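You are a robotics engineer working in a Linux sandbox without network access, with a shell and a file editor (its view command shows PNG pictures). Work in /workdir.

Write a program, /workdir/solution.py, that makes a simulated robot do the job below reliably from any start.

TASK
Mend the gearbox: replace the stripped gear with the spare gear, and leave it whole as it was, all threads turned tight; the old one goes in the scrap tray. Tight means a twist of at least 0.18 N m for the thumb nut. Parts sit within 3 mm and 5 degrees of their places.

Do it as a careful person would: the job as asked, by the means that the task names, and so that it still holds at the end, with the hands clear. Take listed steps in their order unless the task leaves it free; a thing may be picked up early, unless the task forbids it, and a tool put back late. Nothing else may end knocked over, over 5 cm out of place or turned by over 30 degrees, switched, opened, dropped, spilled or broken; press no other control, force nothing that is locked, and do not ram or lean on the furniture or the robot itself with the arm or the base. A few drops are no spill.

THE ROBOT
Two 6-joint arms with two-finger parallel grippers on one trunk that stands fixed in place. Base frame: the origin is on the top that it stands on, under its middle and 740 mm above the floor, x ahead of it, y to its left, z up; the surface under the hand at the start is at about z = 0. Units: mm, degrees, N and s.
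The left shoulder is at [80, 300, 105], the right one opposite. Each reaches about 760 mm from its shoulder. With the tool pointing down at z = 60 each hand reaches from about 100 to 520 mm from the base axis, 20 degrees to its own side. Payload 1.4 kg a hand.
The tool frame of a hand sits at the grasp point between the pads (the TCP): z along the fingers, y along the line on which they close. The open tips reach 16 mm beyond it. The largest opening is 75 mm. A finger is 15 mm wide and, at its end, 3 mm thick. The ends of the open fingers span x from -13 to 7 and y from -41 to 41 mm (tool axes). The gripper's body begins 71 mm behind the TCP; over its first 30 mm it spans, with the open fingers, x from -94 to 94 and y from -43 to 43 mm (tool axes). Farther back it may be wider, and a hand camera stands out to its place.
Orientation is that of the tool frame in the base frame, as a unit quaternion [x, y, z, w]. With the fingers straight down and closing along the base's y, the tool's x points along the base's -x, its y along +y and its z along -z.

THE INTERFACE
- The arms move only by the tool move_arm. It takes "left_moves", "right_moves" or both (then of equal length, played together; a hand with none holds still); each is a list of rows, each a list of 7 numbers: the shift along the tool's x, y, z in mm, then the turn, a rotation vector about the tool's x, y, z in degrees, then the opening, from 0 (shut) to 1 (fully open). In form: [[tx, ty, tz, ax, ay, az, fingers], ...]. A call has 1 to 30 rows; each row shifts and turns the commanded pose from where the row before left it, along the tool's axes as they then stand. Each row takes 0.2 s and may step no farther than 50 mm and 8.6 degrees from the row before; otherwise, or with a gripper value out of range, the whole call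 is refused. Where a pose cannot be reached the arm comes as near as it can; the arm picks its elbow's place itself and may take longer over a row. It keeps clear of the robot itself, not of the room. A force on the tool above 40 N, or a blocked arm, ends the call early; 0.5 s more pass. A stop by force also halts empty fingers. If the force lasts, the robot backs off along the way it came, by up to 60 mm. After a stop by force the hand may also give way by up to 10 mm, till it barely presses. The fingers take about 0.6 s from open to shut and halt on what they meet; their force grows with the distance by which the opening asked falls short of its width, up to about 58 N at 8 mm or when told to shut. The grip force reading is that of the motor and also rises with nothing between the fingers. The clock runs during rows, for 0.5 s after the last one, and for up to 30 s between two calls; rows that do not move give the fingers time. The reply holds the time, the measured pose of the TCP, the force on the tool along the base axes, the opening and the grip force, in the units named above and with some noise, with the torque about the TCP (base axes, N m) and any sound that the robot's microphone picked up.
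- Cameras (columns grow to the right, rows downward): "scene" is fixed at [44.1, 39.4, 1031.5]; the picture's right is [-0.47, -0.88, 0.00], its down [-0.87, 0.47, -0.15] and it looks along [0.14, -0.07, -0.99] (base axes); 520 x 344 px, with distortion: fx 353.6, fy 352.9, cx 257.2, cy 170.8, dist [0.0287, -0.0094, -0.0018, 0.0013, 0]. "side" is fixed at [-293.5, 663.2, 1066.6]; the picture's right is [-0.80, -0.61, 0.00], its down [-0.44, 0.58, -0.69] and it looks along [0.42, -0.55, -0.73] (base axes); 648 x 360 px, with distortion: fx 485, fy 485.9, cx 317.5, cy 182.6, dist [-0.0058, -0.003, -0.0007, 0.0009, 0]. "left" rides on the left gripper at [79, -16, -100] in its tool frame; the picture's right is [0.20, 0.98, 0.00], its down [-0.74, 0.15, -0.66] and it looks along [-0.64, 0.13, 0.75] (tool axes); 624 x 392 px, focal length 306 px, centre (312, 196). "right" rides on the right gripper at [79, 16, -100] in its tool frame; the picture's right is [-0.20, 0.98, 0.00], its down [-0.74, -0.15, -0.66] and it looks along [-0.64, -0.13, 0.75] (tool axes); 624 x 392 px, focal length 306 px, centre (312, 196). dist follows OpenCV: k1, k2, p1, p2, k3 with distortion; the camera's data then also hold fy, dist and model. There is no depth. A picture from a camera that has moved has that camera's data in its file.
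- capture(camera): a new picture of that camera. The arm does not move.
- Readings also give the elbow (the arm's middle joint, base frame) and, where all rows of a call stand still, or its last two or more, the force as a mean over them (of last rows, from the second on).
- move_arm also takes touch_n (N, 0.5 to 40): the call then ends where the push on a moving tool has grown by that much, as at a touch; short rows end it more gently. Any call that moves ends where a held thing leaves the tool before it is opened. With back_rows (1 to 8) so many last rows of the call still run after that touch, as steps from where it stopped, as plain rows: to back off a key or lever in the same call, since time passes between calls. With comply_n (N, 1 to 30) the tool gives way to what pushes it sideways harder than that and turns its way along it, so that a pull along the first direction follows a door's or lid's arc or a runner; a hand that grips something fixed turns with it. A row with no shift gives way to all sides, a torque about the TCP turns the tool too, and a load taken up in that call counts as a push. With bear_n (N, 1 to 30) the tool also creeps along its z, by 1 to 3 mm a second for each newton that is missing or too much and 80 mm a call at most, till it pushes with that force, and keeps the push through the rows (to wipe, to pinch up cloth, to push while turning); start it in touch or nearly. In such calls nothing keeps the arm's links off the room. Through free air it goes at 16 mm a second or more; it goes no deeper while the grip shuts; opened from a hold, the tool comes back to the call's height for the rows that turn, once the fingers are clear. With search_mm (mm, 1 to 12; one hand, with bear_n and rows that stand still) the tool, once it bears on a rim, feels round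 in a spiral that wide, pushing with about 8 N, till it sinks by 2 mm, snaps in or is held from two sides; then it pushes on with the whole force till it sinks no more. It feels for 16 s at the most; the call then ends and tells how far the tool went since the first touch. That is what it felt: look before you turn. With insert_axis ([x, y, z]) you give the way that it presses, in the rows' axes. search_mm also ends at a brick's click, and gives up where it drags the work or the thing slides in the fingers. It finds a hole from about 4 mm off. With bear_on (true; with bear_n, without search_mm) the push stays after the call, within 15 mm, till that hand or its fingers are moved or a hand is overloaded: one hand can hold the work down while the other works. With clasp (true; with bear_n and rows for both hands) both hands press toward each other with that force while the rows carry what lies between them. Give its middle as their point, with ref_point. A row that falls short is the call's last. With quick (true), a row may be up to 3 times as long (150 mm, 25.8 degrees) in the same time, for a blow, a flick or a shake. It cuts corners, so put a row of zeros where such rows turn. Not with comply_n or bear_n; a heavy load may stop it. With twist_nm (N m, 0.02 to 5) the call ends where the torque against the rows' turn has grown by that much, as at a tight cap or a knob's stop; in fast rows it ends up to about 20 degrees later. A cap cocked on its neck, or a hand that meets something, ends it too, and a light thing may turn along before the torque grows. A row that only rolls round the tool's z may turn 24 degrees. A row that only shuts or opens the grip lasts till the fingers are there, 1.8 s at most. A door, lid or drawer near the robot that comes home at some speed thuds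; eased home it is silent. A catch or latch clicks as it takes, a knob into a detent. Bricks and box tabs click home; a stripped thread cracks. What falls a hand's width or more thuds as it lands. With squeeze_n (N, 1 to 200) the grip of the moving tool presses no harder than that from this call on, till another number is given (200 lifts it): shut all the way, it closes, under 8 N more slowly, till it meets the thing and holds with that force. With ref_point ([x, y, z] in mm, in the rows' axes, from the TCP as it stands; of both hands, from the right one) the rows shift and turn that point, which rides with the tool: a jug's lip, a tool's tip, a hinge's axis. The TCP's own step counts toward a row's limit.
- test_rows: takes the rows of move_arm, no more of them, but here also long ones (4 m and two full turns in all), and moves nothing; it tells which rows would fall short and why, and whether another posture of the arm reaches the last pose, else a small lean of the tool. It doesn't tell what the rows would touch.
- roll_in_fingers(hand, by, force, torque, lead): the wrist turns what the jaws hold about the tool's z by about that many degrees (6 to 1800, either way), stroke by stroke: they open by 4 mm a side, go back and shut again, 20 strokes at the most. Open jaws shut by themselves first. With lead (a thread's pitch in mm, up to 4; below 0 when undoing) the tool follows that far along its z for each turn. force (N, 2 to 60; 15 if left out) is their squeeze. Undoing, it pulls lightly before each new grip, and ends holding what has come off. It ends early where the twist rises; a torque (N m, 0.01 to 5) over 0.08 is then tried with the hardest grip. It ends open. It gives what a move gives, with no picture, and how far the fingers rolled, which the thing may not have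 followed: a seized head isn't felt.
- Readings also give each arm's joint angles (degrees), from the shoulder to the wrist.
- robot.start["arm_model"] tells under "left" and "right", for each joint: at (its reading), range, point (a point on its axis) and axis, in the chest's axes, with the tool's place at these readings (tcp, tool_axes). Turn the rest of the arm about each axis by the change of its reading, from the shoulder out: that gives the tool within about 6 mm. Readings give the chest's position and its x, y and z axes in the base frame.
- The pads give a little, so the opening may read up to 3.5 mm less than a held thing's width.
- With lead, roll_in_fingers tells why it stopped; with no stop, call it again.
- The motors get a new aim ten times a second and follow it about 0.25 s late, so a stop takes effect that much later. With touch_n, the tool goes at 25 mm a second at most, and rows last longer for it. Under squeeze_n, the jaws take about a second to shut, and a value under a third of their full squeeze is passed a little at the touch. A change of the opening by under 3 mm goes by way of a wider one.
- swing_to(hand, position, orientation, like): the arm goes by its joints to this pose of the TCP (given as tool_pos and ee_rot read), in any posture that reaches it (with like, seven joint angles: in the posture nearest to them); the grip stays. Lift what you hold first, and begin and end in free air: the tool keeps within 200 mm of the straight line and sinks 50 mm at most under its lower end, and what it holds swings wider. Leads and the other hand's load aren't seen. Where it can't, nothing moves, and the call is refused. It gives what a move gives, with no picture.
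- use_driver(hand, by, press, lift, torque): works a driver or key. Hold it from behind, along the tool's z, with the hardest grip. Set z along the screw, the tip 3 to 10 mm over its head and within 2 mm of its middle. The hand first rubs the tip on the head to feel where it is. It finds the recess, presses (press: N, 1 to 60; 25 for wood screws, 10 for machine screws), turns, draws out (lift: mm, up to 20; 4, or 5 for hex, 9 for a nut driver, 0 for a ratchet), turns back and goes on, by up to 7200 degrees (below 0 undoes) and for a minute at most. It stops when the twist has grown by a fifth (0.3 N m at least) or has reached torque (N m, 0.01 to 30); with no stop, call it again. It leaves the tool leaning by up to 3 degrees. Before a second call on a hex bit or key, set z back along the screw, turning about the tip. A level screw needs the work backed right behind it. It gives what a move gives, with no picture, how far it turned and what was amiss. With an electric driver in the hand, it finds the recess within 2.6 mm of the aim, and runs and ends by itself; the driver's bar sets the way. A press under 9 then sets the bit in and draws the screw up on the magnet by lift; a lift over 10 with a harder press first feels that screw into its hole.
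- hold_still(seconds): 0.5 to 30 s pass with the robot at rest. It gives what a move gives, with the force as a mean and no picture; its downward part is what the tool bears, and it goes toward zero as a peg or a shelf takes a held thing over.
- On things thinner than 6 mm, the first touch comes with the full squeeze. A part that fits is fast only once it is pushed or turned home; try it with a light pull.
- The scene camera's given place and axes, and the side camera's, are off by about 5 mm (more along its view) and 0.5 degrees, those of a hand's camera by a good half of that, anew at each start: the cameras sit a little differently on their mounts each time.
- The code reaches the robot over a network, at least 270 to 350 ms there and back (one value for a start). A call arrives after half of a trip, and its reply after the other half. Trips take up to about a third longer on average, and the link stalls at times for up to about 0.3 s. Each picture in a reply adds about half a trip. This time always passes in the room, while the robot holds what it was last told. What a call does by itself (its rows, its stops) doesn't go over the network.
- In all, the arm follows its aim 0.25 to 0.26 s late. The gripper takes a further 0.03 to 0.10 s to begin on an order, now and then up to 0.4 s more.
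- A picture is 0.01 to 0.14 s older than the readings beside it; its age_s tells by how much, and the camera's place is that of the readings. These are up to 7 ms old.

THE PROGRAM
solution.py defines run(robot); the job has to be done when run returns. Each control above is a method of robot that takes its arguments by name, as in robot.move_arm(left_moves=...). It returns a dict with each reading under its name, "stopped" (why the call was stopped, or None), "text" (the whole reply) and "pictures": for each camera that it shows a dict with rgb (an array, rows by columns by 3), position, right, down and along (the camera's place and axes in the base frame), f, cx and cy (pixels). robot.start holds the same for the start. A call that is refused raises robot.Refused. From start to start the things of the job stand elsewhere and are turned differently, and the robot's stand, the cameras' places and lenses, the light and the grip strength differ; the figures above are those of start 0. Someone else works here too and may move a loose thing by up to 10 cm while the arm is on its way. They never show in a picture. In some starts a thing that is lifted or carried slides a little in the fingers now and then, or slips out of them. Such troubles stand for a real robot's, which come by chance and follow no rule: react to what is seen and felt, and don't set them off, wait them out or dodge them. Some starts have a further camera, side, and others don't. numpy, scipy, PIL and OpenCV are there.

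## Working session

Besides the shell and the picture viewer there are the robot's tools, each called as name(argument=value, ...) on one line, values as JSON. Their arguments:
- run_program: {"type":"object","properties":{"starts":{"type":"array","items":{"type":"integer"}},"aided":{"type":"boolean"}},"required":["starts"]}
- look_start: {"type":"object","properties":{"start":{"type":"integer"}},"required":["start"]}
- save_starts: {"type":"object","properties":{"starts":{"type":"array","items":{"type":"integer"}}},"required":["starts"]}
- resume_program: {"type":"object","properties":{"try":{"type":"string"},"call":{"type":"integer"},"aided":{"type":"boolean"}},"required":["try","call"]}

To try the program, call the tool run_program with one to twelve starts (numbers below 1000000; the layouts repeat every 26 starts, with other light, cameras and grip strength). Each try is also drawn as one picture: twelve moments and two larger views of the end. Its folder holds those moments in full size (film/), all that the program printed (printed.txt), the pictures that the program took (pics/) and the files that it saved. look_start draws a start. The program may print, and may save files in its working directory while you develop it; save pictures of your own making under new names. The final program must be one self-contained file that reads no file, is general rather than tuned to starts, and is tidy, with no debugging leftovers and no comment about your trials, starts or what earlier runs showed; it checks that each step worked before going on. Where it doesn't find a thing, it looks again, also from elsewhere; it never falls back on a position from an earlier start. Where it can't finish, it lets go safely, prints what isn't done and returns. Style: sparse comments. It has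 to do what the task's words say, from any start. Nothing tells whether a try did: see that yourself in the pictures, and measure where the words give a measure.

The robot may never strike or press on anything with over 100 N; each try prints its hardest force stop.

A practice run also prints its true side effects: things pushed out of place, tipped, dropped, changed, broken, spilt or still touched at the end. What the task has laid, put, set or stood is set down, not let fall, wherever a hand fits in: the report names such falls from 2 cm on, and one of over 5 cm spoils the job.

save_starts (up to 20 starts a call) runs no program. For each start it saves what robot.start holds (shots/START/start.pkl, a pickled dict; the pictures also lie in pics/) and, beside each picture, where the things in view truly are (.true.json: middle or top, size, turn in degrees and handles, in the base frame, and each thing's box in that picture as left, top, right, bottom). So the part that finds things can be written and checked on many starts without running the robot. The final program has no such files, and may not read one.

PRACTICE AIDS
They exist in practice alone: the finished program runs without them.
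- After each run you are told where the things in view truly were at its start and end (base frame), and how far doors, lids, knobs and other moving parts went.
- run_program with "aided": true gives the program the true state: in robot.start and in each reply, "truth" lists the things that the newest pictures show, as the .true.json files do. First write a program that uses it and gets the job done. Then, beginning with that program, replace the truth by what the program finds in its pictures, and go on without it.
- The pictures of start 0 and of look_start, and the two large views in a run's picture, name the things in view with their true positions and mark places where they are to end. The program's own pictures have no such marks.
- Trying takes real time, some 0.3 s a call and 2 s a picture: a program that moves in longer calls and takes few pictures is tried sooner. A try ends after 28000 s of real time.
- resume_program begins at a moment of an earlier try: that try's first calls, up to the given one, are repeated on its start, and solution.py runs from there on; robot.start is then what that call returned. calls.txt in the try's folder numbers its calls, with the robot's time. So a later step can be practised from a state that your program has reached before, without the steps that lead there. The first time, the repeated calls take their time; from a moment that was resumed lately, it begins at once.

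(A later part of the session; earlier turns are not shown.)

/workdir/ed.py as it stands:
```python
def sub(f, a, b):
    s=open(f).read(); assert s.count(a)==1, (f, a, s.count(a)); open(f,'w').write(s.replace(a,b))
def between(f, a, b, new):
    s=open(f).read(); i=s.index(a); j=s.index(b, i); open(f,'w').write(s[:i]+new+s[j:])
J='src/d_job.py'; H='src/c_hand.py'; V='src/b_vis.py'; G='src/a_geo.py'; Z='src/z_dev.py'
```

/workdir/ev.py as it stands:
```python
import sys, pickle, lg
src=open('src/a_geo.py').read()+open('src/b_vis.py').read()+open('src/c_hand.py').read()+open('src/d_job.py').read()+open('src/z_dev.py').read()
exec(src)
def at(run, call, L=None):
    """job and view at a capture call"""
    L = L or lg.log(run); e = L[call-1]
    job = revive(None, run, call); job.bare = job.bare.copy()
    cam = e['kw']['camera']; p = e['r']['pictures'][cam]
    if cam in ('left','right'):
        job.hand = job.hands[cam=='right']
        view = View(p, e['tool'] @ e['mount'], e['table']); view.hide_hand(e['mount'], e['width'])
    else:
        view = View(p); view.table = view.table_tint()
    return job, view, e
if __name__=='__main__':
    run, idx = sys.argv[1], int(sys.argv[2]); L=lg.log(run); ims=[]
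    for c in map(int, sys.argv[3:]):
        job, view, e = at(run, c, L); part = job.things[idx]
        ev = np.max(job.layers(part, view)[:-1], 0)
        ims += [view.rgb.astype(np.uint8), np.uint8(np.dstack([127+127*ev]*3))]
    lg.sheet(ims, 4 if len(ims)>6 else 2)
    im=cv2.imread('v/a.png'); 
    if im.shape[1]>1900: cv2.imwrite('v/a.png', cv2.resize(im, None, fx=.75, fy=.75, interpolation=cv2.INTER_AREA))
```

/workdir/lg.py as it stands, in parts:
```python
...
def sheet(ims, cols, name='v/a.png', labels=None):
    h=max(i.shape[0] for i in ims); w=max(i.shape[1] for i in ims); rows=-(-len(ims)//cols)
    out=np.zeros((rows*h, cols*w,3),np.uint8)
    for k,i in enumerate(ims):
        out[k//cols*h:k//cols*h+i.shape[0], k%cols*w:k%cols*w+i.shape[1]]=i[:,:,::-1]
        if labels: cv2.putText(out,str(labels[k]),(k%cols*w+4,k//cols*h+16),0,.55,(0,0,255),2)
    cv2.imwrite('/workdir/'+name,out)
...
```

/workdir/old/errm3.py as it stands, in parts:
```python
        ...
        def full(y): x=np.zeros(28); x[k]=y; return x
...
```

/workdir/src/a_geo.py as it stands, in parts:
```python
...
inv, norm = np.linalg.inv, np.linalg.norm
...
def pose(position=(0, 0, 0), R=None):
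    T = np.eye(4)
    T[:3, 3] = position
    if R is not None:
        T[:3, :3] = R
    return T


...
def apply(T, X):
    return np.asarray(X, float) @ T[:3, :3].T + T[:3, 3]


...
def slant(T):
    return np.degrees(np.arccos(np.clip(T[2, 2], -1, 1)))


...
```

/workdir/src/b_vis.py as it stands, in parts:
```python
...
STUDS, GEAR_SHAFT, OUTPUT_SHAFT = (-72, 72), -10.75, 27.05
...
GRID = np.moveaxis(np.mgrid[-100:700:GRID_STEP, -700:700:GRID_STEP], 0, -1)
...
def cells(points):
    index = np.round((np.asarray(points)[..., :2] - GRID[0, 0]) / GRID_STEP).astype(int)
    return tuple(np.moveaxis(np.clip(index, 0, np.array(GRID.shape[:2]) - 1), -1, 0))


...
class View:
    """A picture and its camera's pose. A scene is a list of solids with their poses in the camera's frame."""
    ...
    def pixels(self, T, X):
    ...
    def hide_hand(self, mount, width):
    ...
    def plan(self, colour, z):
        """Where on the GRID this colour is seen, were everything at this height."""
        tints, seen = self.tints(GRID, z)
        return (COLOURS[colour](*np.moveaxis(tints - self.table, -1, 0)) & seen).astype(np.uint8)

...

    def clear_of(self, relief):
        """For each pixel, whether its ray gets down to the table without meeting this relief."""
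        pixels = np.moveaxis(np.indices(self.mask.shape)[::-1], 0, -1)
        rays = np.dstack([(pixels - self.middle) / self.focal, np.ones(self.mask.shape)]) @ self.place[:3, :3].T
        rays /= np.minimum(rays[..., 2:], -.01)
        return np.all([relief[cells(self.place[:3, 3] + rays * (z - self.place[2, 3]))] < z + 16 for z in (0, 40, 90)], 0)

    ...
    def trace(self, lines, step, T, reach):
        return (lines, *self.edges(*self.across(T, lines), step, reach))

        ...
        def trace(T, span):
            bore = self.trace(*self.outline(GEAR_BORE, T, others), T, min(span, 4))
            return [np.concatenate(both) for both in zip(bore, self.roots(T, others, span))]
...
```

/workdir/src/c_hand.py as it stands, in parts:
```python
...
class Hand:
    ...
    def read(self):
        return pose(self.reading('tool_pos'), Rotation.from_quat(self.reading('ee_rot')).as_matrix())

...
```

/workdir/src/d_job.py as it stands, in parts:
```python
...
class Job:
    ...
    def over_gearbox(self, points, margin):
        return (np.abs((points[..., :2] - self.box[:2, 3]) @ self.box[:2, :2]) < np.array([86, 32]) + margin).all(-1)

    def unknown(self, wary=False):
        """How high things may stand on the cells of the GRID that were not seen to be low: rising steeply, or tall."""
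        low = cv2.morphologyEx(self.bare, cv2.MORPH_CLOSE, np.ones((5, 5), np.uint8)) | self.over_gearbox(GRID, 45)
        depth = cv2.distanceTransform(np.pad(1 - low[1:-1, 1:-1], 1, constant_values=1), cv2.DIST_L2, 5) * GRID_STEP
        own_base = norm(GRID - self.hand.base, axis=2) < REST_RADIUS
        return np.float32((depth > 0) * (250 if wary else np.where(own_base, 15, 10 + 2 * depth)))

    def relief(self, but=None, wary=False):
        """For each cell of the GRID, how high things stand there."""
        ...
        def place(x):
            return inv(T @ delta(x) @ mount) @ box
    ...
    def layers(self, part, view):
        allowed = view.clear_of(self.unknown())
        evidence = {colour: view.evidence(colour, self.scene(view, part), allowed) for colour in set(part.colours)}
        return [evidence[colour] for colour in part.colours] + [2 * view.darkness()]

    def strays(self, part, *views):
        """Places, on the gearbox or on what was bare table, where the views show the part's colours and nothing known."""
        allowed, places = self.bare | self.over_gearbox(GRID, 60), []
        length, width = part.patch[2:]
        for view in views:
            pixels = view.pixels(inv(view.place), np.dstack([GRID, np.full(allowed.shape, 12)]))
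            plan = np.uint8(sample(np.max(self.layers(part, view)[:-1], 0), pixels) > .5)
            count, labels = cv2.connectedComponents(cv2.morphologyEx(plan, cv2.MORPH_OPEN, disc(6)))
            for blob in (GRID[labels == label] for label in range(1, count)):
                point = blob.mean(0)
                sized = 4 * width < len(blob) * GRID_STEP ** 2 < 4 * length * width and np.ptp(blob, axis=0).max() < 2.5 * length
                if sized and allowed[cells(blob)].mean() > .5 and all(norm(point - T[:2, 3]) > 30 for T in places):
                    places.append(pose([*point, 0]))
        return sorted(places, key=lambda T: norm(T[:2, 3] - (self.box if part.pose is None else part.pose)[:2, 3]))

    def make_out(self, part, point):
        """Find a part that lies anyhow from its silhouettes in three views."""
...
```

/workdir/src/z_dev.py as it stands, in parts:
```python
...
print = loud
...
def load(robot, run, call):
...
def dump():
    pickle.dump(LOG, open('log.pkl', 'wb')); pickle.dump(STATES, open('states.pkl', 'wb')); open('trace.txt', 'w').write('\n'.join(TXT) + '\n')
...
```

View /workdir/v/a.png

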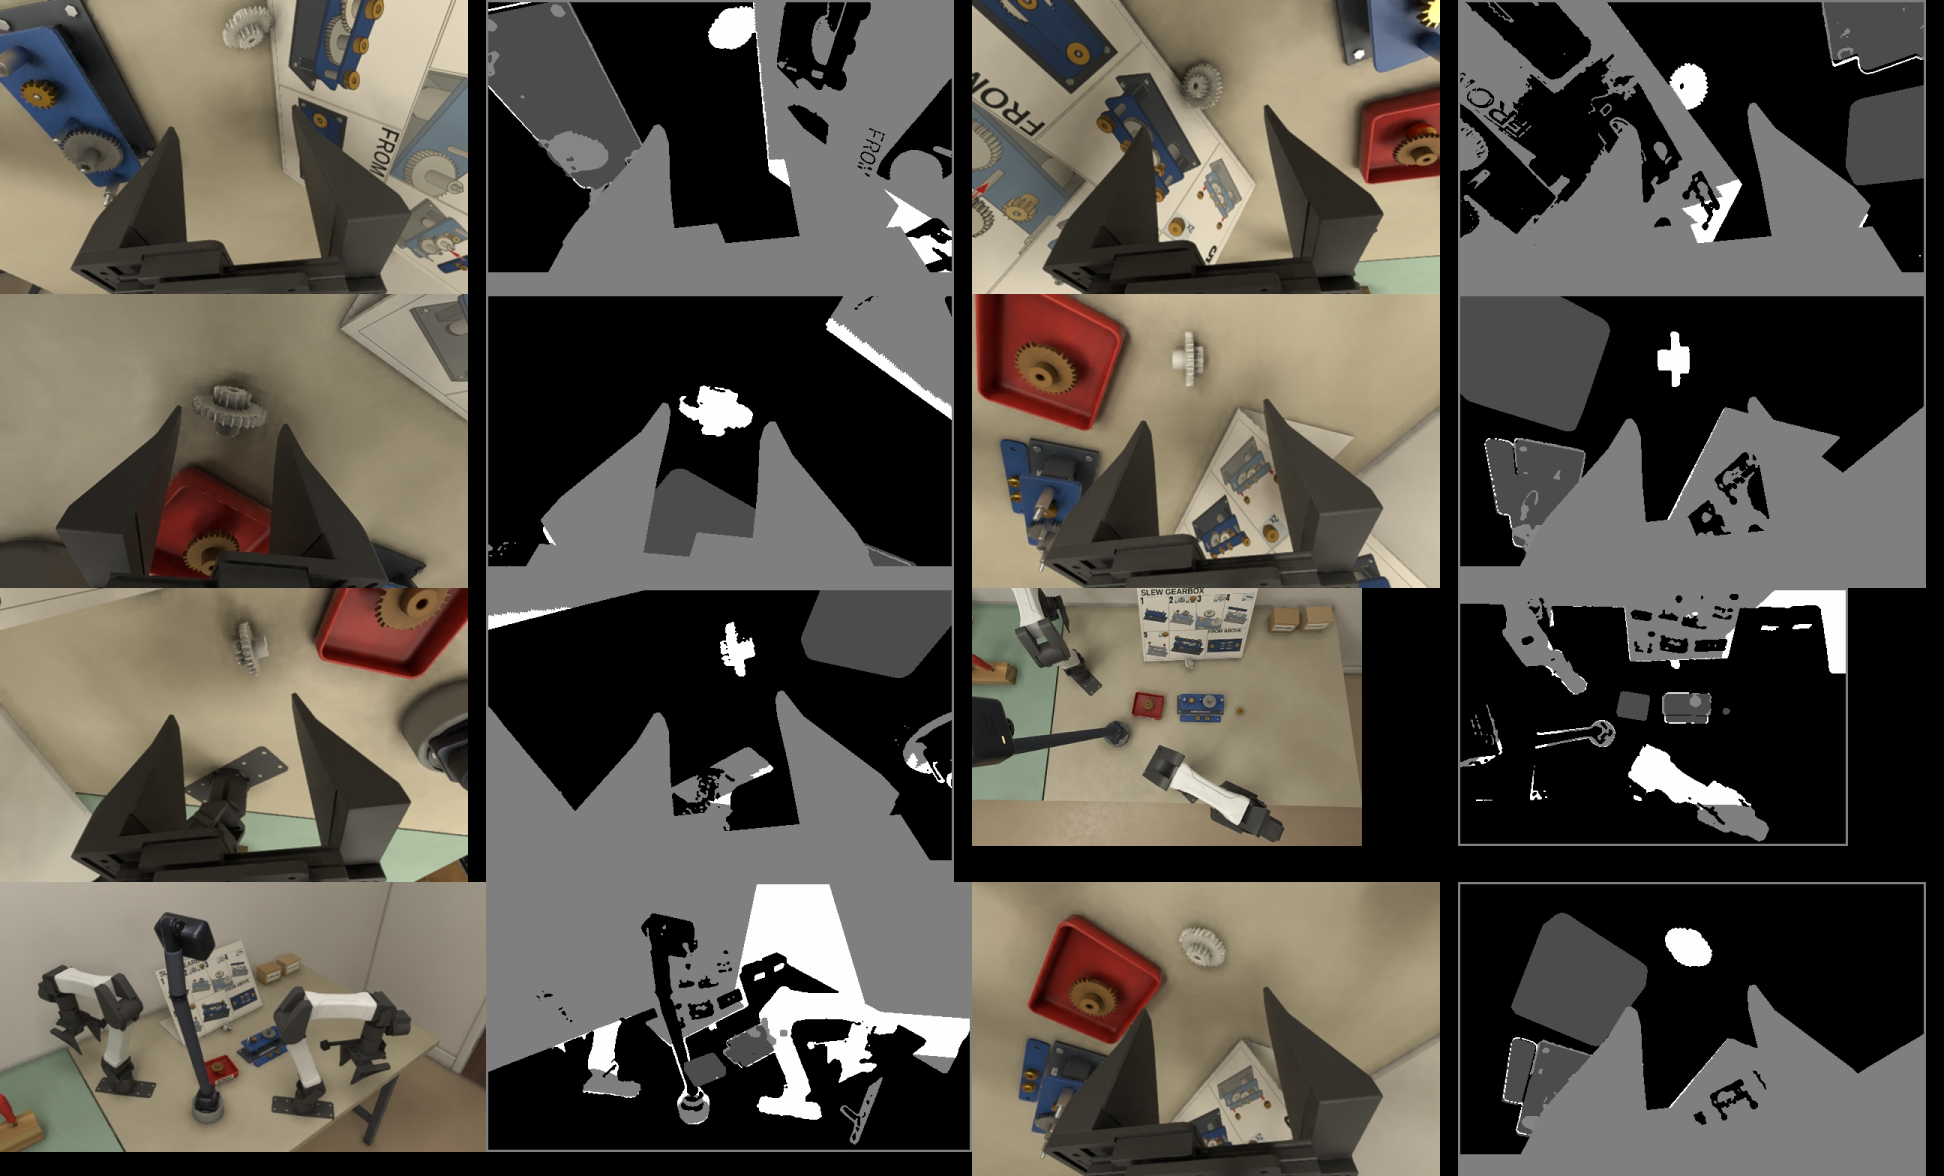

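```bash
cd /workdir && python - <<'E'
from ed import *
sub(V, '''    def clear_of(self, relief):
        """For each pixel, whether its ray gets down to the table without meeting this relief."""''', '''    def clear_of(self, plan):
        """For each pixel, whether its ray gets down to the table without passing low over these cells of the GRID."""''')
sub(V, "return np.all([relief[cells(self.place[:3, 3] + rays * (z - self.place[2, 3]))] < z + 16 for z in (0, 40, 90)], 0)", "return ~np.any([plan[cells(self.place[:3, 3] + rays * (z - self.place[2, 3]))] for z in (0, 40, 90)], 0)")
sub(J, "view.clear_of(self.unknown())", "view.clear_of(self.unknown() > 15)")
sub(J, '''        allowed, places = self.bare | self.over_gearbox(GRID, 60), []
        length, width = part.patch[2:]
''', '''        places, (length, width) = [], part.patch[2:]
''')
sub(J, "np.full(allowed.shape, 12)", "np.full(GRID.shape[:2], 12)")
sub(J, "if sized and allowed[cells(blob)].mean() > .5 and all(", "if sized and all(")
E
cat > mkcases.py <<'E'
import glob, pickle, re, os, sys, numpy as np
cases=[]
for d in sorted(glob.glob('runs/0[23]*')):
    run=os.path.basename(d)
    if int(run[:3])<26 or not os.path.exists(d+'/log.pkl') or not os.path.exists(d+'/trace.txt'): continue
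    tr=open(d+'/trace.txt').read()
    if 'make_out' not in tr: continue
    L=pickle.load(open(d+'/log.pkl','rb')); st=pickle.load(open(d+'/states.pkl','rb'))
    caps=[e for e in L if e['name']=='capture' and 'make_out' in e['where']]
    for m in re.finditer(r'\[(\d+) \d+s\] make_out (\w+ \w+) (True|False) \[ *([-\d.]+) +([-\d.]+) *\]', tr):
        call=int(m[1]); es=[e for e in caps if e['call']<=call][-3:]; point=np.array([float(m[4]),float(m[5])])
        ts=[t for e in es for t in e['r'].get('truth',[]) if t['name']==m[2]]
        if not any('truth' in e['r'] for e in es): continue
        t=min(ts,key=lambda t:np.linalg.norm(t['centre'][:2]-point),default=None)
        if t and np.linalg.norm(t['centre'][:2]-point)>75: t=None
        first=max(s for s in st if s<=call)
        pin=[t for e in L for t in e['r'].get('truth',[]) if t['name']=='output gear'][0]
        cases.append(dict(run=run,call=call,name=m[2],point=point,truth=t,views=es,state=st[first],pin=pin))
pickle.dump(cases,open('old/cases34.pkl','wb')); print(len(cases))
E
python mkcases.py; cat > t32.py <<'E'
from ev import *
import zlib, time
from multiprocessing import Pool
C=pickle.load(open('old/cases34.pkl','rb'))
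def one(k):
    c=C[k]; st=pickle.load(open(f"runs/{c['run']}/states.pkl",'rb')); job=load(None,c['run'],max(s for s in st if s<=c['call']))
    e=c['views'][0]; h=job.hand=job.hands[e['kw']['camera']=='right']; h.held=None
    for p,(T,f) in zip(job.things,e['parts']): p.pose,p.fitted=T,f
    parts=[p for p in job.things if p.name==c['name']]
    part=min(parts,key=lambda p: 1e5*p.fitted + (0 if p.pose is None or slant(p.pose)>5 or p.pose[2,3]==0 else 1e3) )
    views=[]
    for e in c['views']:
        p=e['r']['pictures'][e['kw']['camera']]; v=View(dict(p,rgb=cv2.imdecode(p['rgb'],1)), e['tool']@e['mount'], e['table']); v.hide_hand(e['mount'],e['width']); views.append(v)
    it=iter(views); h.look=lambda: next(it); job.hover=lambda *a: None
    t=time.time(); ok=job.make_out(part,c['point']); off=apply(job.box,[OUTPUT_SHAFT,0,0])[:2]-c['pin']['centre'][:2]
    s=f"{k} {c['run']} {c['call']} {c['name'][-5:]} {ok} {time.time()-t:.0f}s "
    if ok:
        X=apply(part.pose,part.points); mid=apply(part.pose,(part.points.max(0)+part.points.min(0))/2)
        s+=f"tilt {slant(part.pose):.0f} "+(f"true {c['truth']['tilt']} err {(mid-np.r_[off,0]-c['truth']['centre']).round()}" if c['truth'] else 'FALSE')
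        if c['truth'] and (abs(slant(part.pose)-c['truth']['tilt'])>15 or norm(mid-np.r_[off,0]-c['truth']['centre'])>9): s+=' <<<<'
    else: s+='MISSED' if c['truth'] else ''
    return s
if __name__=='__main__':
    for s in Pool(os.cpu_count()).imap(one, [int(a) for a in sys.argv[1:]] or range(len(C))): real_print(s)
E
nproc; OMP_NUM_THREADS=1 OPENBLAS_NUM_THREADS=1 python t32.py
```

```text
66
2
0 028_start0 199 plate True 3s tilt 165 true 15 err [ 5. -2.  1.] <<<<
1 028_start0 214 plate True 3s tilt 12 true 15 err [ 5.  0. 12.] <<<<
2 028_start0 229 plate True 3s tilt 170 true 15 err [ 1. -1. -2.] <<<<
3 028_start0 320  gear True 2s tilt 0 true 180 err [1. 1. 0.] <<<<
4 028_start2 252  gear True 2s tilt 160 true 0 err [ 1. -0.  2.] <<<<
5 028_start2 313  gear True 2s tilt 136 true 140 err [1. 1. 1.]
6 028_start2 332  gear True 2s tilt 134 true 140 err [1. 1. 2.]
7 028_start2 351  gear True 2s tilt 135 true 140 err [1. 1. 1.]
8 028_start2 370  gear True 2s tilt 134 true 140 err [0. 1. 2.]
9 028_start3 240  gear True 2s tilt 0 true 0 err [-1.  1.  0.]
10 028_start4 297  gear True 2s tilt 91 true 90 err [ 1.  1. -1.]
11 028_start4 473 plate True 3s tilt 171 true 5 err [-2.  2. -2.] <<<<
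12 028_start4 515 plate True 3s tilt 175 true 0 err [0. 0. 0.] <<<<
13 028_start4 757 b nut True 2s tilt 87 true 87 err [-2.  2.  6.]
14 029_start9 10 plate True 3s tilt 178 true 180 err [-2. -1.  0.]
15 029_start9 42 plate True 3s tilt 174 true 180 err [3. 2. 2.]
16 030_start9 10 plate True 3s tilt 175 true 180 err [-1. -1.  1.]
17 030_start9 40 plate True 3s tilt 169 true 180 err [ 0. -0.  2.]
18 030_start9 70 plate True 3s tilt 10 FALSE
19 031_start9 10 plate True 3s tilt 176 true 180 err [-1. -1.  0.]
20 031_start9 25 plate True 3s tilt 180 true 180 err [ 1. -0. -0.]
21 031_start9 50 plate True 3s tilt 170 true 180 err [2. 2. 1.]
22 031_start9 67 plate True 3s tilt 179 true 180 err [ 0.  0. -0.]
23 031_start9 85 plate True 3s tilt 170 true 180 err [1. 2. 2.]
24 031_start9 102 plate True 3s tilt 177 true 180 err [-0. -0.  0.]
25 031_start9 120 plate True 3s tilt 168 true 180 err [1. 2. 2.]
26 031_start9 137 plate True 3s tilt 174 true 180 err [ 1. -2.  1.]
27 031_start9 155 plate True 3s tilt 168 true 180 err [1. 2. 1.]
28 032_start9 10 plate True 3s tilt 172 true 180 err [-1. -2.  1.]
29 032_start9 28 plate True 3s tilt 175 true 180 err [-0. -1.  1.]
30 033_start9 10 plate True 3s tilt 177 true 180 err [-0. -1.  0.]
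31 033_start9 27 plate True 3s tilt 176 true 180 err [-1. -2.  0.]
32 034_start13 192 b nut True 2s tilt 90 true 87 err [ 0. -2.  1.]
33 034_start13 272  gear True 2s tilt 159 true 0 err [1. 3. 2.] <<<<
34 034_start13 419  gear False 2s 
35 034_start13 450  gear True 2s tilt 42 FALSE
36 034_start13 460  gear True 2s tilt 133 true 140 err [-0.  3.  2.]
37 034_start13 477  gear True 2s tilt 3 FALSE
38 034_start13 555  gear True 2s tilt 86 true 90 err [-3.  1. -1.]
39 034_start13 576  gear True 2s tilt 97 true 90 err [-1.  3.  7.]
40 034_start13 595  gear True 2s tilt 133 true 140 err [-2.  2.  6.]
41 034_start13 611  gear True 2s tilt 135 true 140 err [-3.  3.  7.]
42 034_start14 96 b nut True 1s tilt 45 true 40 err [-1.  2.  1.]
43 034_start14 122 b nut True 2s tilt 178 true 180 err [-2.  0.  3.]
44 034_start14 154 b nut True 2s tilt 87 true 87 err [-2.  1.  2.]
45 034_start15 234  gear True 2s tilt 169 true 0 err [0. 0. 1.] <<<<
46 034_start15 401 plate True 3s tilt 174 true 0 err [-0.  2.  2.] <<<<
47 034_start15 465 plate True 3s tilt 174 true 180 err [-2.  2.  1.]
48 034_start15 504 plate True 3s tilt 173 true 180 err [ 1. -1.  2.]
49 034_start16 278 b nut False 2s 
50 034_start26 308  gear True 2s tilt 2 true 0 err [-0. -1.  0.]
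51 034_start26 405 plate True 3s tilt 176 true 0 err [-0. -0.  0.] <<<<
52 034_start26 481 plate True 3s tilt 172 true 0 err [-1.  0.  1.] <<<<
53 034_start26 785 b nut True 2s tilt 93 true 87 err [-1. -1.  1.]
54 034_start27 209 b nut True 2s tilt 87 true 87 err [-2. -2.  1.]
55 034_start27 235 b nut True 2s tilt 88 true 90 err [-1. -1.  3.]
56 034_start27 260 b nut True 2s tilt 90 true 90 err [-2. -3.  4.]
57 034_start27 286 b nut True 2s tilt 88 true 90 err [-2. -3.  5.]
58 034_start27 340 plate True 3s tilt 173 true 18 err [ 5.  1. -0.] <<<<
59 034_start27 451  gear False 1s 
60 034_start27 481  gear False 1s 
61 034_start27 518  gear True 2s tilt 68 FALSE
62 034_start27 552  gear True 2s tilt 34 FALSE
63 034_start27 578  gear True 2s tilt 35 FALSE
64 034_start27 664  gear True 2s tilt 0 true 180 err [-4. -2.  0.] <<<<
65 034_start27 710  gear False 2s 
```

```bash
cd /workdir && cat > t33.py <<'E'
from t32 import *
def show(k):
    c=C[k]; st=pickle.load(open(f"runs/{c['run']}/states.pkl",'rb')); job=load(None,c['run'],max(s for s in st if s<=c['call']))
    e=c['views'][0]; h=job.hand=job.hands[e['kw']['camera']=='right']; h.held=None
    for p,(T,f) in zip(job.things,e['parts']): p.pose,p.fitted=T,f
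    part=min([p for p in job.things if p.name==c['name']],key=lambda p: 1e5*p.fitted + (0 if p.pose is None or slant(p.pose)>5 or p.pose[2,3]==0 else 1e3) )
    views=[]
    for e in c['views']:
        p=e['r']['pictures'][e['kw']['camera']]; v=View(dict(p,rgb=cv2.imdecode(p['rgb'],1)), e['tool']@e['mount'], e['table']); v.hide_hand(e['mount'],e['width']); views.append(v)
    it=iter(views); h.look=lambda: next(it); job.hover=lambda *a: None
    ok=job.make_out(part,c['point']); ims=[]
    for v in views:
        Ls=job.layers(part,v); im=v.rgb.astype(np.uint8).copy(); ev=np.uint8(127+127*np.clip(np.dstack([Ls[1],Ls[-1]/2,Ls[0]]),-1,1))
        T=part.pose if ok else pose([*c['point'],0])
        if ok:
            for s in part.solids: cv2.polylines(im,[cv2.convexHull(np.int32(v.pixels(inv(v.place)@part.pose,s.corners)))],True,(0,255,0),1)
        x,y=np.clip(v.pixels(inv(v.place)@T,part.middle[None])[0].astype(int),[150,120],[624-150,392-120])
        ims+=[im[y-120:y+120,x-150:x+150],ev[y-120:y+120,x-150:x+150]]
    return ims
lg.sheet([i for k in sys.argv[1:] for i in show(int(k))],6)
E
python t33.py 46 51 58 0 4
```

```text
(no output)
```

View /workdir/v/a.png

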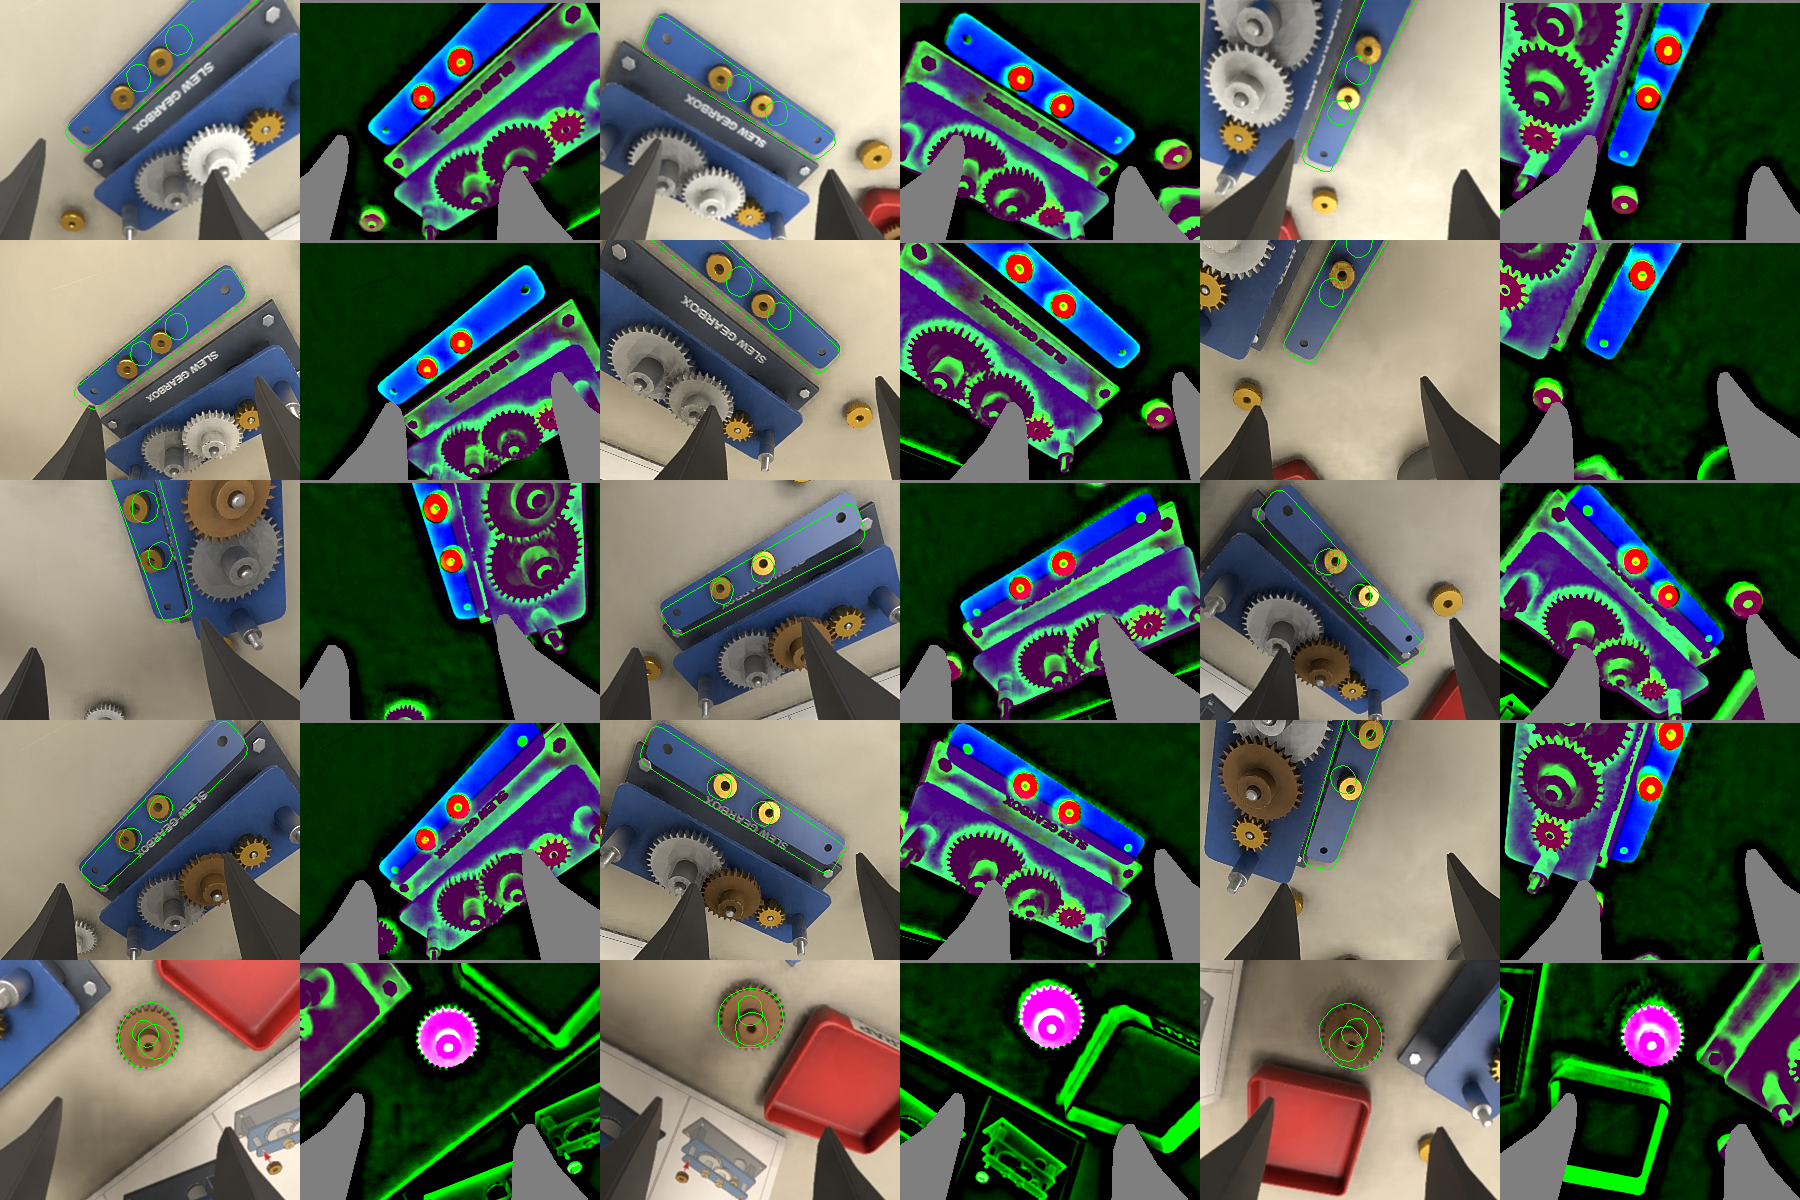

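```bash
cd /workdir && wc -l src/*.py && cat src/a_geo.py && cat src/c_hand.py
```

```text
   156 src/a_geo.py
   447 src/b_vis.py
   234 src/c_hand.py
   951 src/d_job.py
   105 src/z_dev.py
    39 src/zz_drop.py
     9 src/zz_t.py
  1941 total
"""Replace the stripped gear of the gearbox. Units are mm, degrees and N; poses are 4x4 matrices."""
import re
from contextlib import suppress
from functools import lru_cache
from itertools import combinations, cycle, islice, product

import cv2
import numpy as np
from scipy.ndimage import maximum_filter1d
from scipy.spatial.transform import Rotation

inv, norm = np.linalg.inv, np.linalg.norm


class Trouble(Exception):
    """A step cannot be finished."""


class OutOfReach(Trouble):
    pass


# ---------------------------------------------------------------- geometry

def rot(vector):
    return cv2.Rodrigues(np.radians(np.array(vector, float)))[0]


def rotvec(R):
    return Rotation.from_matrix(R).as_rotvec(degrees=True)


def pose(position=(0, 0, 0), R=None):
    T = np.eye(4)
    T[:3, 3] = position
    if R is not None:
        T[:3, :3] = R
    return T


def delta(x):
    return pose(x[:3], rot(x[3:]))


def spin(angle):
    return pose(R=rot([0, 0, angle]))


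def raised(T, height):
    return pose([0, 0, height]) @ T


def apply(T, X):
    return np.asarray(X, float) @ T[:3, :3].T + T[:3, 3]


def gap(A, B):
    """Shift and turn, in base axes, that take pose A to pose B."""
    return np.r_[B[:3, 3] - A[:3, 3], rotvec(B[:3, :3] @ A[:3, :3].T)]


def nudged(T, x):
    return pose(T[:3, 3] + x[:3], rot(x[3:]) @ T[:3, :3])


def swivel(A, B):
    """Poses from A on that lead to B in small turns."""
    way = gap(A, B)
    return [nudged(A, share * way) for share in np.linspace(0, 1, int(norm(way[3:]) / 12), endpoint=False)]


def bearing(v):
    return np.degrees(np.arctan2(v[1], v[0]))


def wrap(angle, period=360):
    return (angle + period / 2) % period - period / 2


def slant(T):
    return np.degrees(np.arccos(np.clip(T[2, 2], -1, 1)))


def circle(count, start=0):
    angle = np.radians(start + np.arange(count) * 360 / count)
    return np.c_[np.cos(angle), np.sin(angle)]


DOWN = pose(R=np.diag([-1., 1, -1]))


def refine(residual, x, sigma, weight=1, scale=None, rounds=4):
    """Gauss-Newton with a zero-mean prior; with a scale, large residuals count less."""
    for _ in range(rounds):
        r = residual(x)
        J = np.stack([(residual(x + .01 * e) - r) / .01 for e in np.eye(len(x))], 1)
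        w = weight * np.ones(len(r))
        if scale:
            w /= (1 + (r / scale) ** 2) ** 2 * 4 * scale ** 2
        H = J.T @ (J * w[:, None]) + np.diag(1 / sigma ** 2)
        x = x - np.linalg.solve(H, J.T @ (w * r) + x / sigma ** 2)
    return x, H


def climb(score, T, moves):
    """Improve the pose by these moves and their opposites. Returns the best score and its pose."""
    best, moves = score(T), [*moves, *map(inv, moves)]
    for _ in range(4):
        before = best
        for move in moves:
            value = score(T @ move)
            if value > best:
                best, T = value, T @ move
        if best == before:
            break
    return best, T


JOINTS = [0, 1, 3, 4, 5, 6]


class Kinematics:
    def __init__(self, start, side):
        model, chest = start['arm_model'][side], np.array(start['chest position'])
        self.zero, self.limits = np.array(model['at'])[JOINTS], np.array(model['range'])[JOINTS]
        self.points = np.array(model['point'])[JOINTS] + chest
        self.axes = np.array(model['axis'])[JOINTS]
        self.axes /= norm(self.axes, axis=1)[:, None]
        self.tool = pose(model['tcp'] + chest, Rotation.from_matrix(np.array(model['tool_axes']).T).as_matrix())

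    def chain(self, q):
        T, axes, points = np.eye(4), [], []
        for axis, point, angle in zip(self.axes, self.points, q - self.zero):
            axes.append(T[:3, :3] @ axis)
            points.append(apply(T, point))
            R = rot(axis * angle)
            T = T @ pose(point - R @ point, R)
        return T @ self.tool, np.array(axes), np.array(points)

    def forward(self, q):
        return self.chain(q)[0]

    def inverse(self, goal, q):
        """Joint angles near q for the pose, or None."""
        for _ in range(30):
            T, axes, points = self.chain(q)
            error = gap(T, goal)
            if np.abs(error).max() < 1e-3:
                return q
            J = np.vstack([np.radians(np.cross(axes, T[:3, 3] - points).T), axes.T])
            step = np.linalg.solve(J.T @ J + 1e-4 * np.eye(6), J.T @ error)
            q = q + step * min(1, 20 / np.abs(step).max())
        return None

    def margin(self, q):
        return -99 if q is None else np.minimum(q - self.limits[:, 0], self.limits[:, 1] - q).min()


# ---------------------------------------------------------------- one arm

TRAVEL_HEIGHT, REST_RADIUS, SWING_RADIUS = 145, 130, 370


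class Hand:
    """An arm that is steered in true coordinates; the error of its readings is learnt from pictures."""

    def __init__(self, robot, side):
        self.robot, self.side, self.reply = robot, side, robot.start
        self.kin = Kinematics(robot.start, side)
        self.base = self.kin.points[0, :2]
        self.command, self.opening, self.lag = self.read, 1., np.zeros(6)
        sign = 1 if side == 'right' else -1
        self.mount = given_pose(dict(position=[79, 16 * sign, -100], right=[-.2030 * sign, .9792, 0],
                                     down=[-.7386, -.1531 * sign, -.6565], along=[-.6428, -.1333 * sign, .7543]))
        self.errors, self.sightings, self.local = np.zeros(15), [], np.zeros(6)
        self.outward, self.table, self.held, self.hold, self.span = -sign, None, None, None, 0

    def reading(self, name):
        return self.reply[f'{self.side}_{name}']

    @property
    def width(self):
        return self.reading('width')

    @property
    def read(self):
        return pose(self.reading('tool_pos'), Rotation.from_quat(self.reading('ee_rot')).as_matrix())

    def joints(self, T):
        rough = np.array(self.reading('joint angles'))[JOINTS]
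        q = self.kin.inverse(T, rough)
        return rough if q is None else q

    def model(self, q, errors):
        """The true tool pose, given offsets of the joints, of the arm's base and of the tool."""
        return pose(errors[6:9]) @ self.kin.forward(q + errors[:6]) @ delta(errors[9:])

    def leftover(self, T):
        """What the model missed at the last sighting; it holds only nearby."""
        if not self.sightings:
            return np.zeros(6)
        return self.local * np.exp(-(norm(T[:3, 3] - self.sightings[-1][1][:3, 3]) / 80) ** 2)

    @property
    def tool(self):
        T = self.model(self.joints(self.read), self.errors)
        return nudged(T, self.leftover(T))

    def learn(self, T, information):
        """Take in that the tool is truly at T."""
        q, spread = self.joints(self.read), inv(information) + np.diag([.5, .5, .5, .15, .15, .15]) ** 2
        rest = [s for s in self.sightings if np.abs(s[0] - q).max() > 3]
        self.sightings = rest[-24:] + [(q, T, np.linalg.cholesky(inv(spread)).T)]

        def residual(errors):
            misses = [(weight, inv(self.model(joints, errors)) @ true) for joints, true, weight in self.sightings]
            return np.concatenate([weight @ gap(pose(), miss) for weight, miss in misses])
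        self.errors, _ = refine(residual, self.errors, np.array([3] * 6 + [10] * 3 + [1, 1, 2, .3, .3, .3]), rounds=2)
        self.local = gap(self.model(q, self.errors), T)

    def azimuth(self, position):
        return bearing(position[:2] - self.base)

    def heading(self, T):
        """Yaw of the tool against the arm's plane; at 0 the camera is on the side of the arm's base."""
        return wrap(bearing(T[:2, 1]) - 90 - self.azimuth(T[:3, 3]))

    def solve(self, T):
        """The joint readings at which the tool is truly at T, or None."""
        T = pose(-self.errors[6:9]) @ nudged(T, -self.leftover(T)) @ inv(delta(self.errors[9:]))
        senses = self.kin.axes[:, 2]
        seed = np.array([senses[0] * self.azimuth(T[:3, 3]), 20, 90, 70, 90, senses[5] * self.heading(T)])
        q = self.kin.inverse(T, seed)
        return None if q is None else q - self.errors[:6]

    def upright(self, position, heading):
        return pose(position) @ spin(self.azimuth(position) + heading) @ DOWN

    def around(self, radius, azimuth, heading=0, height=TRAVEL_HEIGHT):
        return self.upright(np.r_[self.base + radius * circle(1, azimuth)[0], height], heading)

    def stance(self, T):
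        """T, leaning outward as far as the wrist's range requires, and the joint readings for it."""
        axis = circle(1, self.azimuth(T[:3, 3]) - 90)[0]
        for lean in (*range(8), *range(8, 64, 2)):
            leaned = nudged(T, np.r_[0, 0, 0, axis * lean, 0])
            q = self.solve(leaned)
            if self.kin.margin(q) > 1:
                return leaned, q
        raise OutOfReach(f'the {self.side} arm does not reach {np.round(T[:3, 3])}')

    def attains(self, T):
        return self.kin.margin(self.solve(T)) > 3

    def reaches(self, T):
        """Whether the arm gets down to T from above, with some room to spare, without meeting the robot itself."""
        around = [pose([*shift, -3]) @ T for shift in 4 * circle(4)]
        try:
            aims = [self.stance(E)[1] + self.lag for E in (raised(T, 100), *around)]
        except OutOfReach:
            return False
        lead_in = np.linspace(self.joints(self.command), aims[0], 4, endpoint=False)[1:]
        way = [self.command, *map(self.kin.forward, (*lead_in, *aims))]
        rows = [[*np.round(gap(pose(), inv(A) @ B), 1).tolist(), 1] for A, B in zip(way, way[1:])]
        short = re.search(r'fall short: row ([\d, ]+)', self.robot.test_rows(**{f'{self.side}_moves': rows})['text'])
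        return not short or int(re.findall(r'\d+', short[1])[-1]) <= len(lead_in)

    def play(self, aims, opening=None, **options):
        """One row for each set of joint angles. Returns why the arm stopped early, or None."""
        self.opening = self.opening if opening is None else opening
        for first in range(0, len(aims), 30):
            rows, command = [], self.command
            for q in aims[first:first + 30]:
                row = np.round(gap(pose(), inv(command) @ self.kin.forward(q)), 1)
                command = command @ delta(row)
                rows.append([*row.tolist(), float(self.opening)])
            try:
                self.reply = self.robot.move_arm(**{f'{self.side}_moves': rows}, **options)
            except self.robot.Refused as refusal:
                raise Trouble(f'a move was refused: {refusal}')
            short = 'out of reach' in self.reply['text']
            self.command = self.read if short or self.reply['stopped'] else command
            if self.held and self.width < self.span / 3:
                part, self.held = self.held, None
                part.pose = pose([*self.tool[:2, 3], 0])
                raise Trouble(f'the {part.name} slipped out of the fingers')
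            if short and norm(gap(self.read, command)[:3]) > 8:
                raise OutOfReach(f'the {self.side} arm does not get to {np.round(command[:3, 3])}')
            if self.reply['stopped']:
                return self.reply['stopped']
        return None

    def through(self, waypoints, opening=None, step=30, turn=7, **options):
        """Go through these joint angles in rows of at most step mm and turn degrees."""
        aims = [self.joints(self.command)]
        for q in waypoints:
            start = aims[-1]
            way = gap(self.kin.forward(start), self.kin.forward(q))
            count = int(max(norm(way[:3]) / step, norm(way[3:]) / turn, np.abs(q - start).max() / turn)) + 1
            aims += [start + (q - start) * (i + 1) / count for i in range(count)]
        return self.play(aims[1:], opening, **options)

    def move(self, *poses, **options):
        return self.through([self.stance(T)[1] + self.lag for T in poses], **options)

    def go_toward(self, *poses):
        """Like move, as far as the joints' ranges allow."""
        aims = [q for q in map(self.solve, poses) if q is not None]
        self.through([np.clip(q + self.lag, *(self.kin.limits + [1, -1]).T) for q in aims], step=10)

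    def grip(self, width, **options):
        self.play([self.joints(self.command)], min(1, width / 75), **options)

    def correct(self, T, gain=1., **options):
        """Shift the command by what the tool still lacks to T."""
        change = self.stance(T)[1] - self.joints(self.read)
        return self.through([self.joints(self.command) + gain * change], **options)

    def strain(self):
        """How far the command lies below the tool; the arm presses with about 1.3 N for each mm."""
        return self.read[2, 3] - self.command[2, 3]

    def pressing(self):
        return norm(self.reading('wrist_force')) > 15 and norm(gap(self.read, self.command)[:3]) > 5

    def miss(self, T, points=((0, 0, 15), (10, 0, -15))):
        """How far these points of the tool are from their places at T; height counts half."""
        return norm((apply(self.tool, points) - apply(T, points)) * [1, 1, .5], axis=1).max()

    def settle(self, T, tolerance, tries=7, **where):
        """Work the tool against the joints' friction to T, unless it meets something."""
        for attempt in range(tries):
            if self.miss(T, **where) < tolerance * (1 + attempt / 10):
                break
            if self.correct(T, .8 if attempt else 1, step=10) or self.pressing():
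                self.go_toward(self.tool)
                return self.miss(T, **where)
        lag = self.joints(self.command) - self.joints(self.read)
        self.lag += .25 * (np.clip(lag, self.lag - 1, self.lag + 1) - self.lag)
        return self.miss(T, **where)

    def route(self, A, B):
        """Upright poses at travel height that lead round the arm's base from A to B; wide swings keep close to the base."""
        stops = [np.array([norm(T[:2, 3] - self.base), self.azimuth(T[:3, 3]), np.clip(self.heading(T), -112, 112)])
                 for T in (A, B)]
        if abs(stops[1][1] - stops[0][1]) > 15:
            stops[1:1] = [np.r_[min(stop[0], SWING_RADIUS), stop[1:]] for stop in stops]
        places = [stops[0]]
        for a, b in zip(stops, stops[1:]):
            count = int(np.ceil(max(np.abs(b - a) / [24, 24 * 57 / max(a[0], b[0]), 13])))
            places += list(np.linspace(a, b, count + 1)[1:])
        return [self.around(*place) for place in places]

    def follow(self, way, **options):
        stopped = self.move(*way, **options)
        if stopped:
            raise Trouble(f'the {self.side} arm was stopped on its way: {stopped}')

    def travel(self, T, **options):
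        self.follow([*self.route(self.tool, T), T], **options)

    def draw_in(self):
        self.travel(self.around(REST_RADIUS, self.azimuth(self.tool[:3, 3])))

    def rest(self, beside=None):
        """Fold the arm and swing it aside; to a point near its base it turns its flank."""
        swing = 70
        if beside is not None and norm(beside - self.base) < 300:
            swing = np.clip(self.outward * self.azimuth(beside) + 90, 0, swing)
        goal = self.around(REST_RADIUS, swing * self.outward)
        if self.miss(goal) > 10:
            self.draw_in()
            self.travel(goal)

    def look(self, fingers=False):
        view = View(self.robot.capture(camera=self.side)['pictures'][self.side], self.tool @ self.mount, self.table)
        if not fingers:
            view.hide_hand(self.mount, self.width)
        return view

    def check_camera(self):
        """Learn how the camera sits on the gripper, and the table's tint in it."""
        for azimuth in (0, 25, -25):
            self.travel(self.around(REST_RADIUS, azimuth * self.outward), opening=1)
            view = self.look(fingers=True)
            match = view.fit_mount(self.mount, self.width)
            if match.share > .8:
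                self.mount, self.table = self.mount @ delta(match.x), view.table_tint()
                return
        raise Trouble(f'the {self.side} camera does not show the fingers')
```

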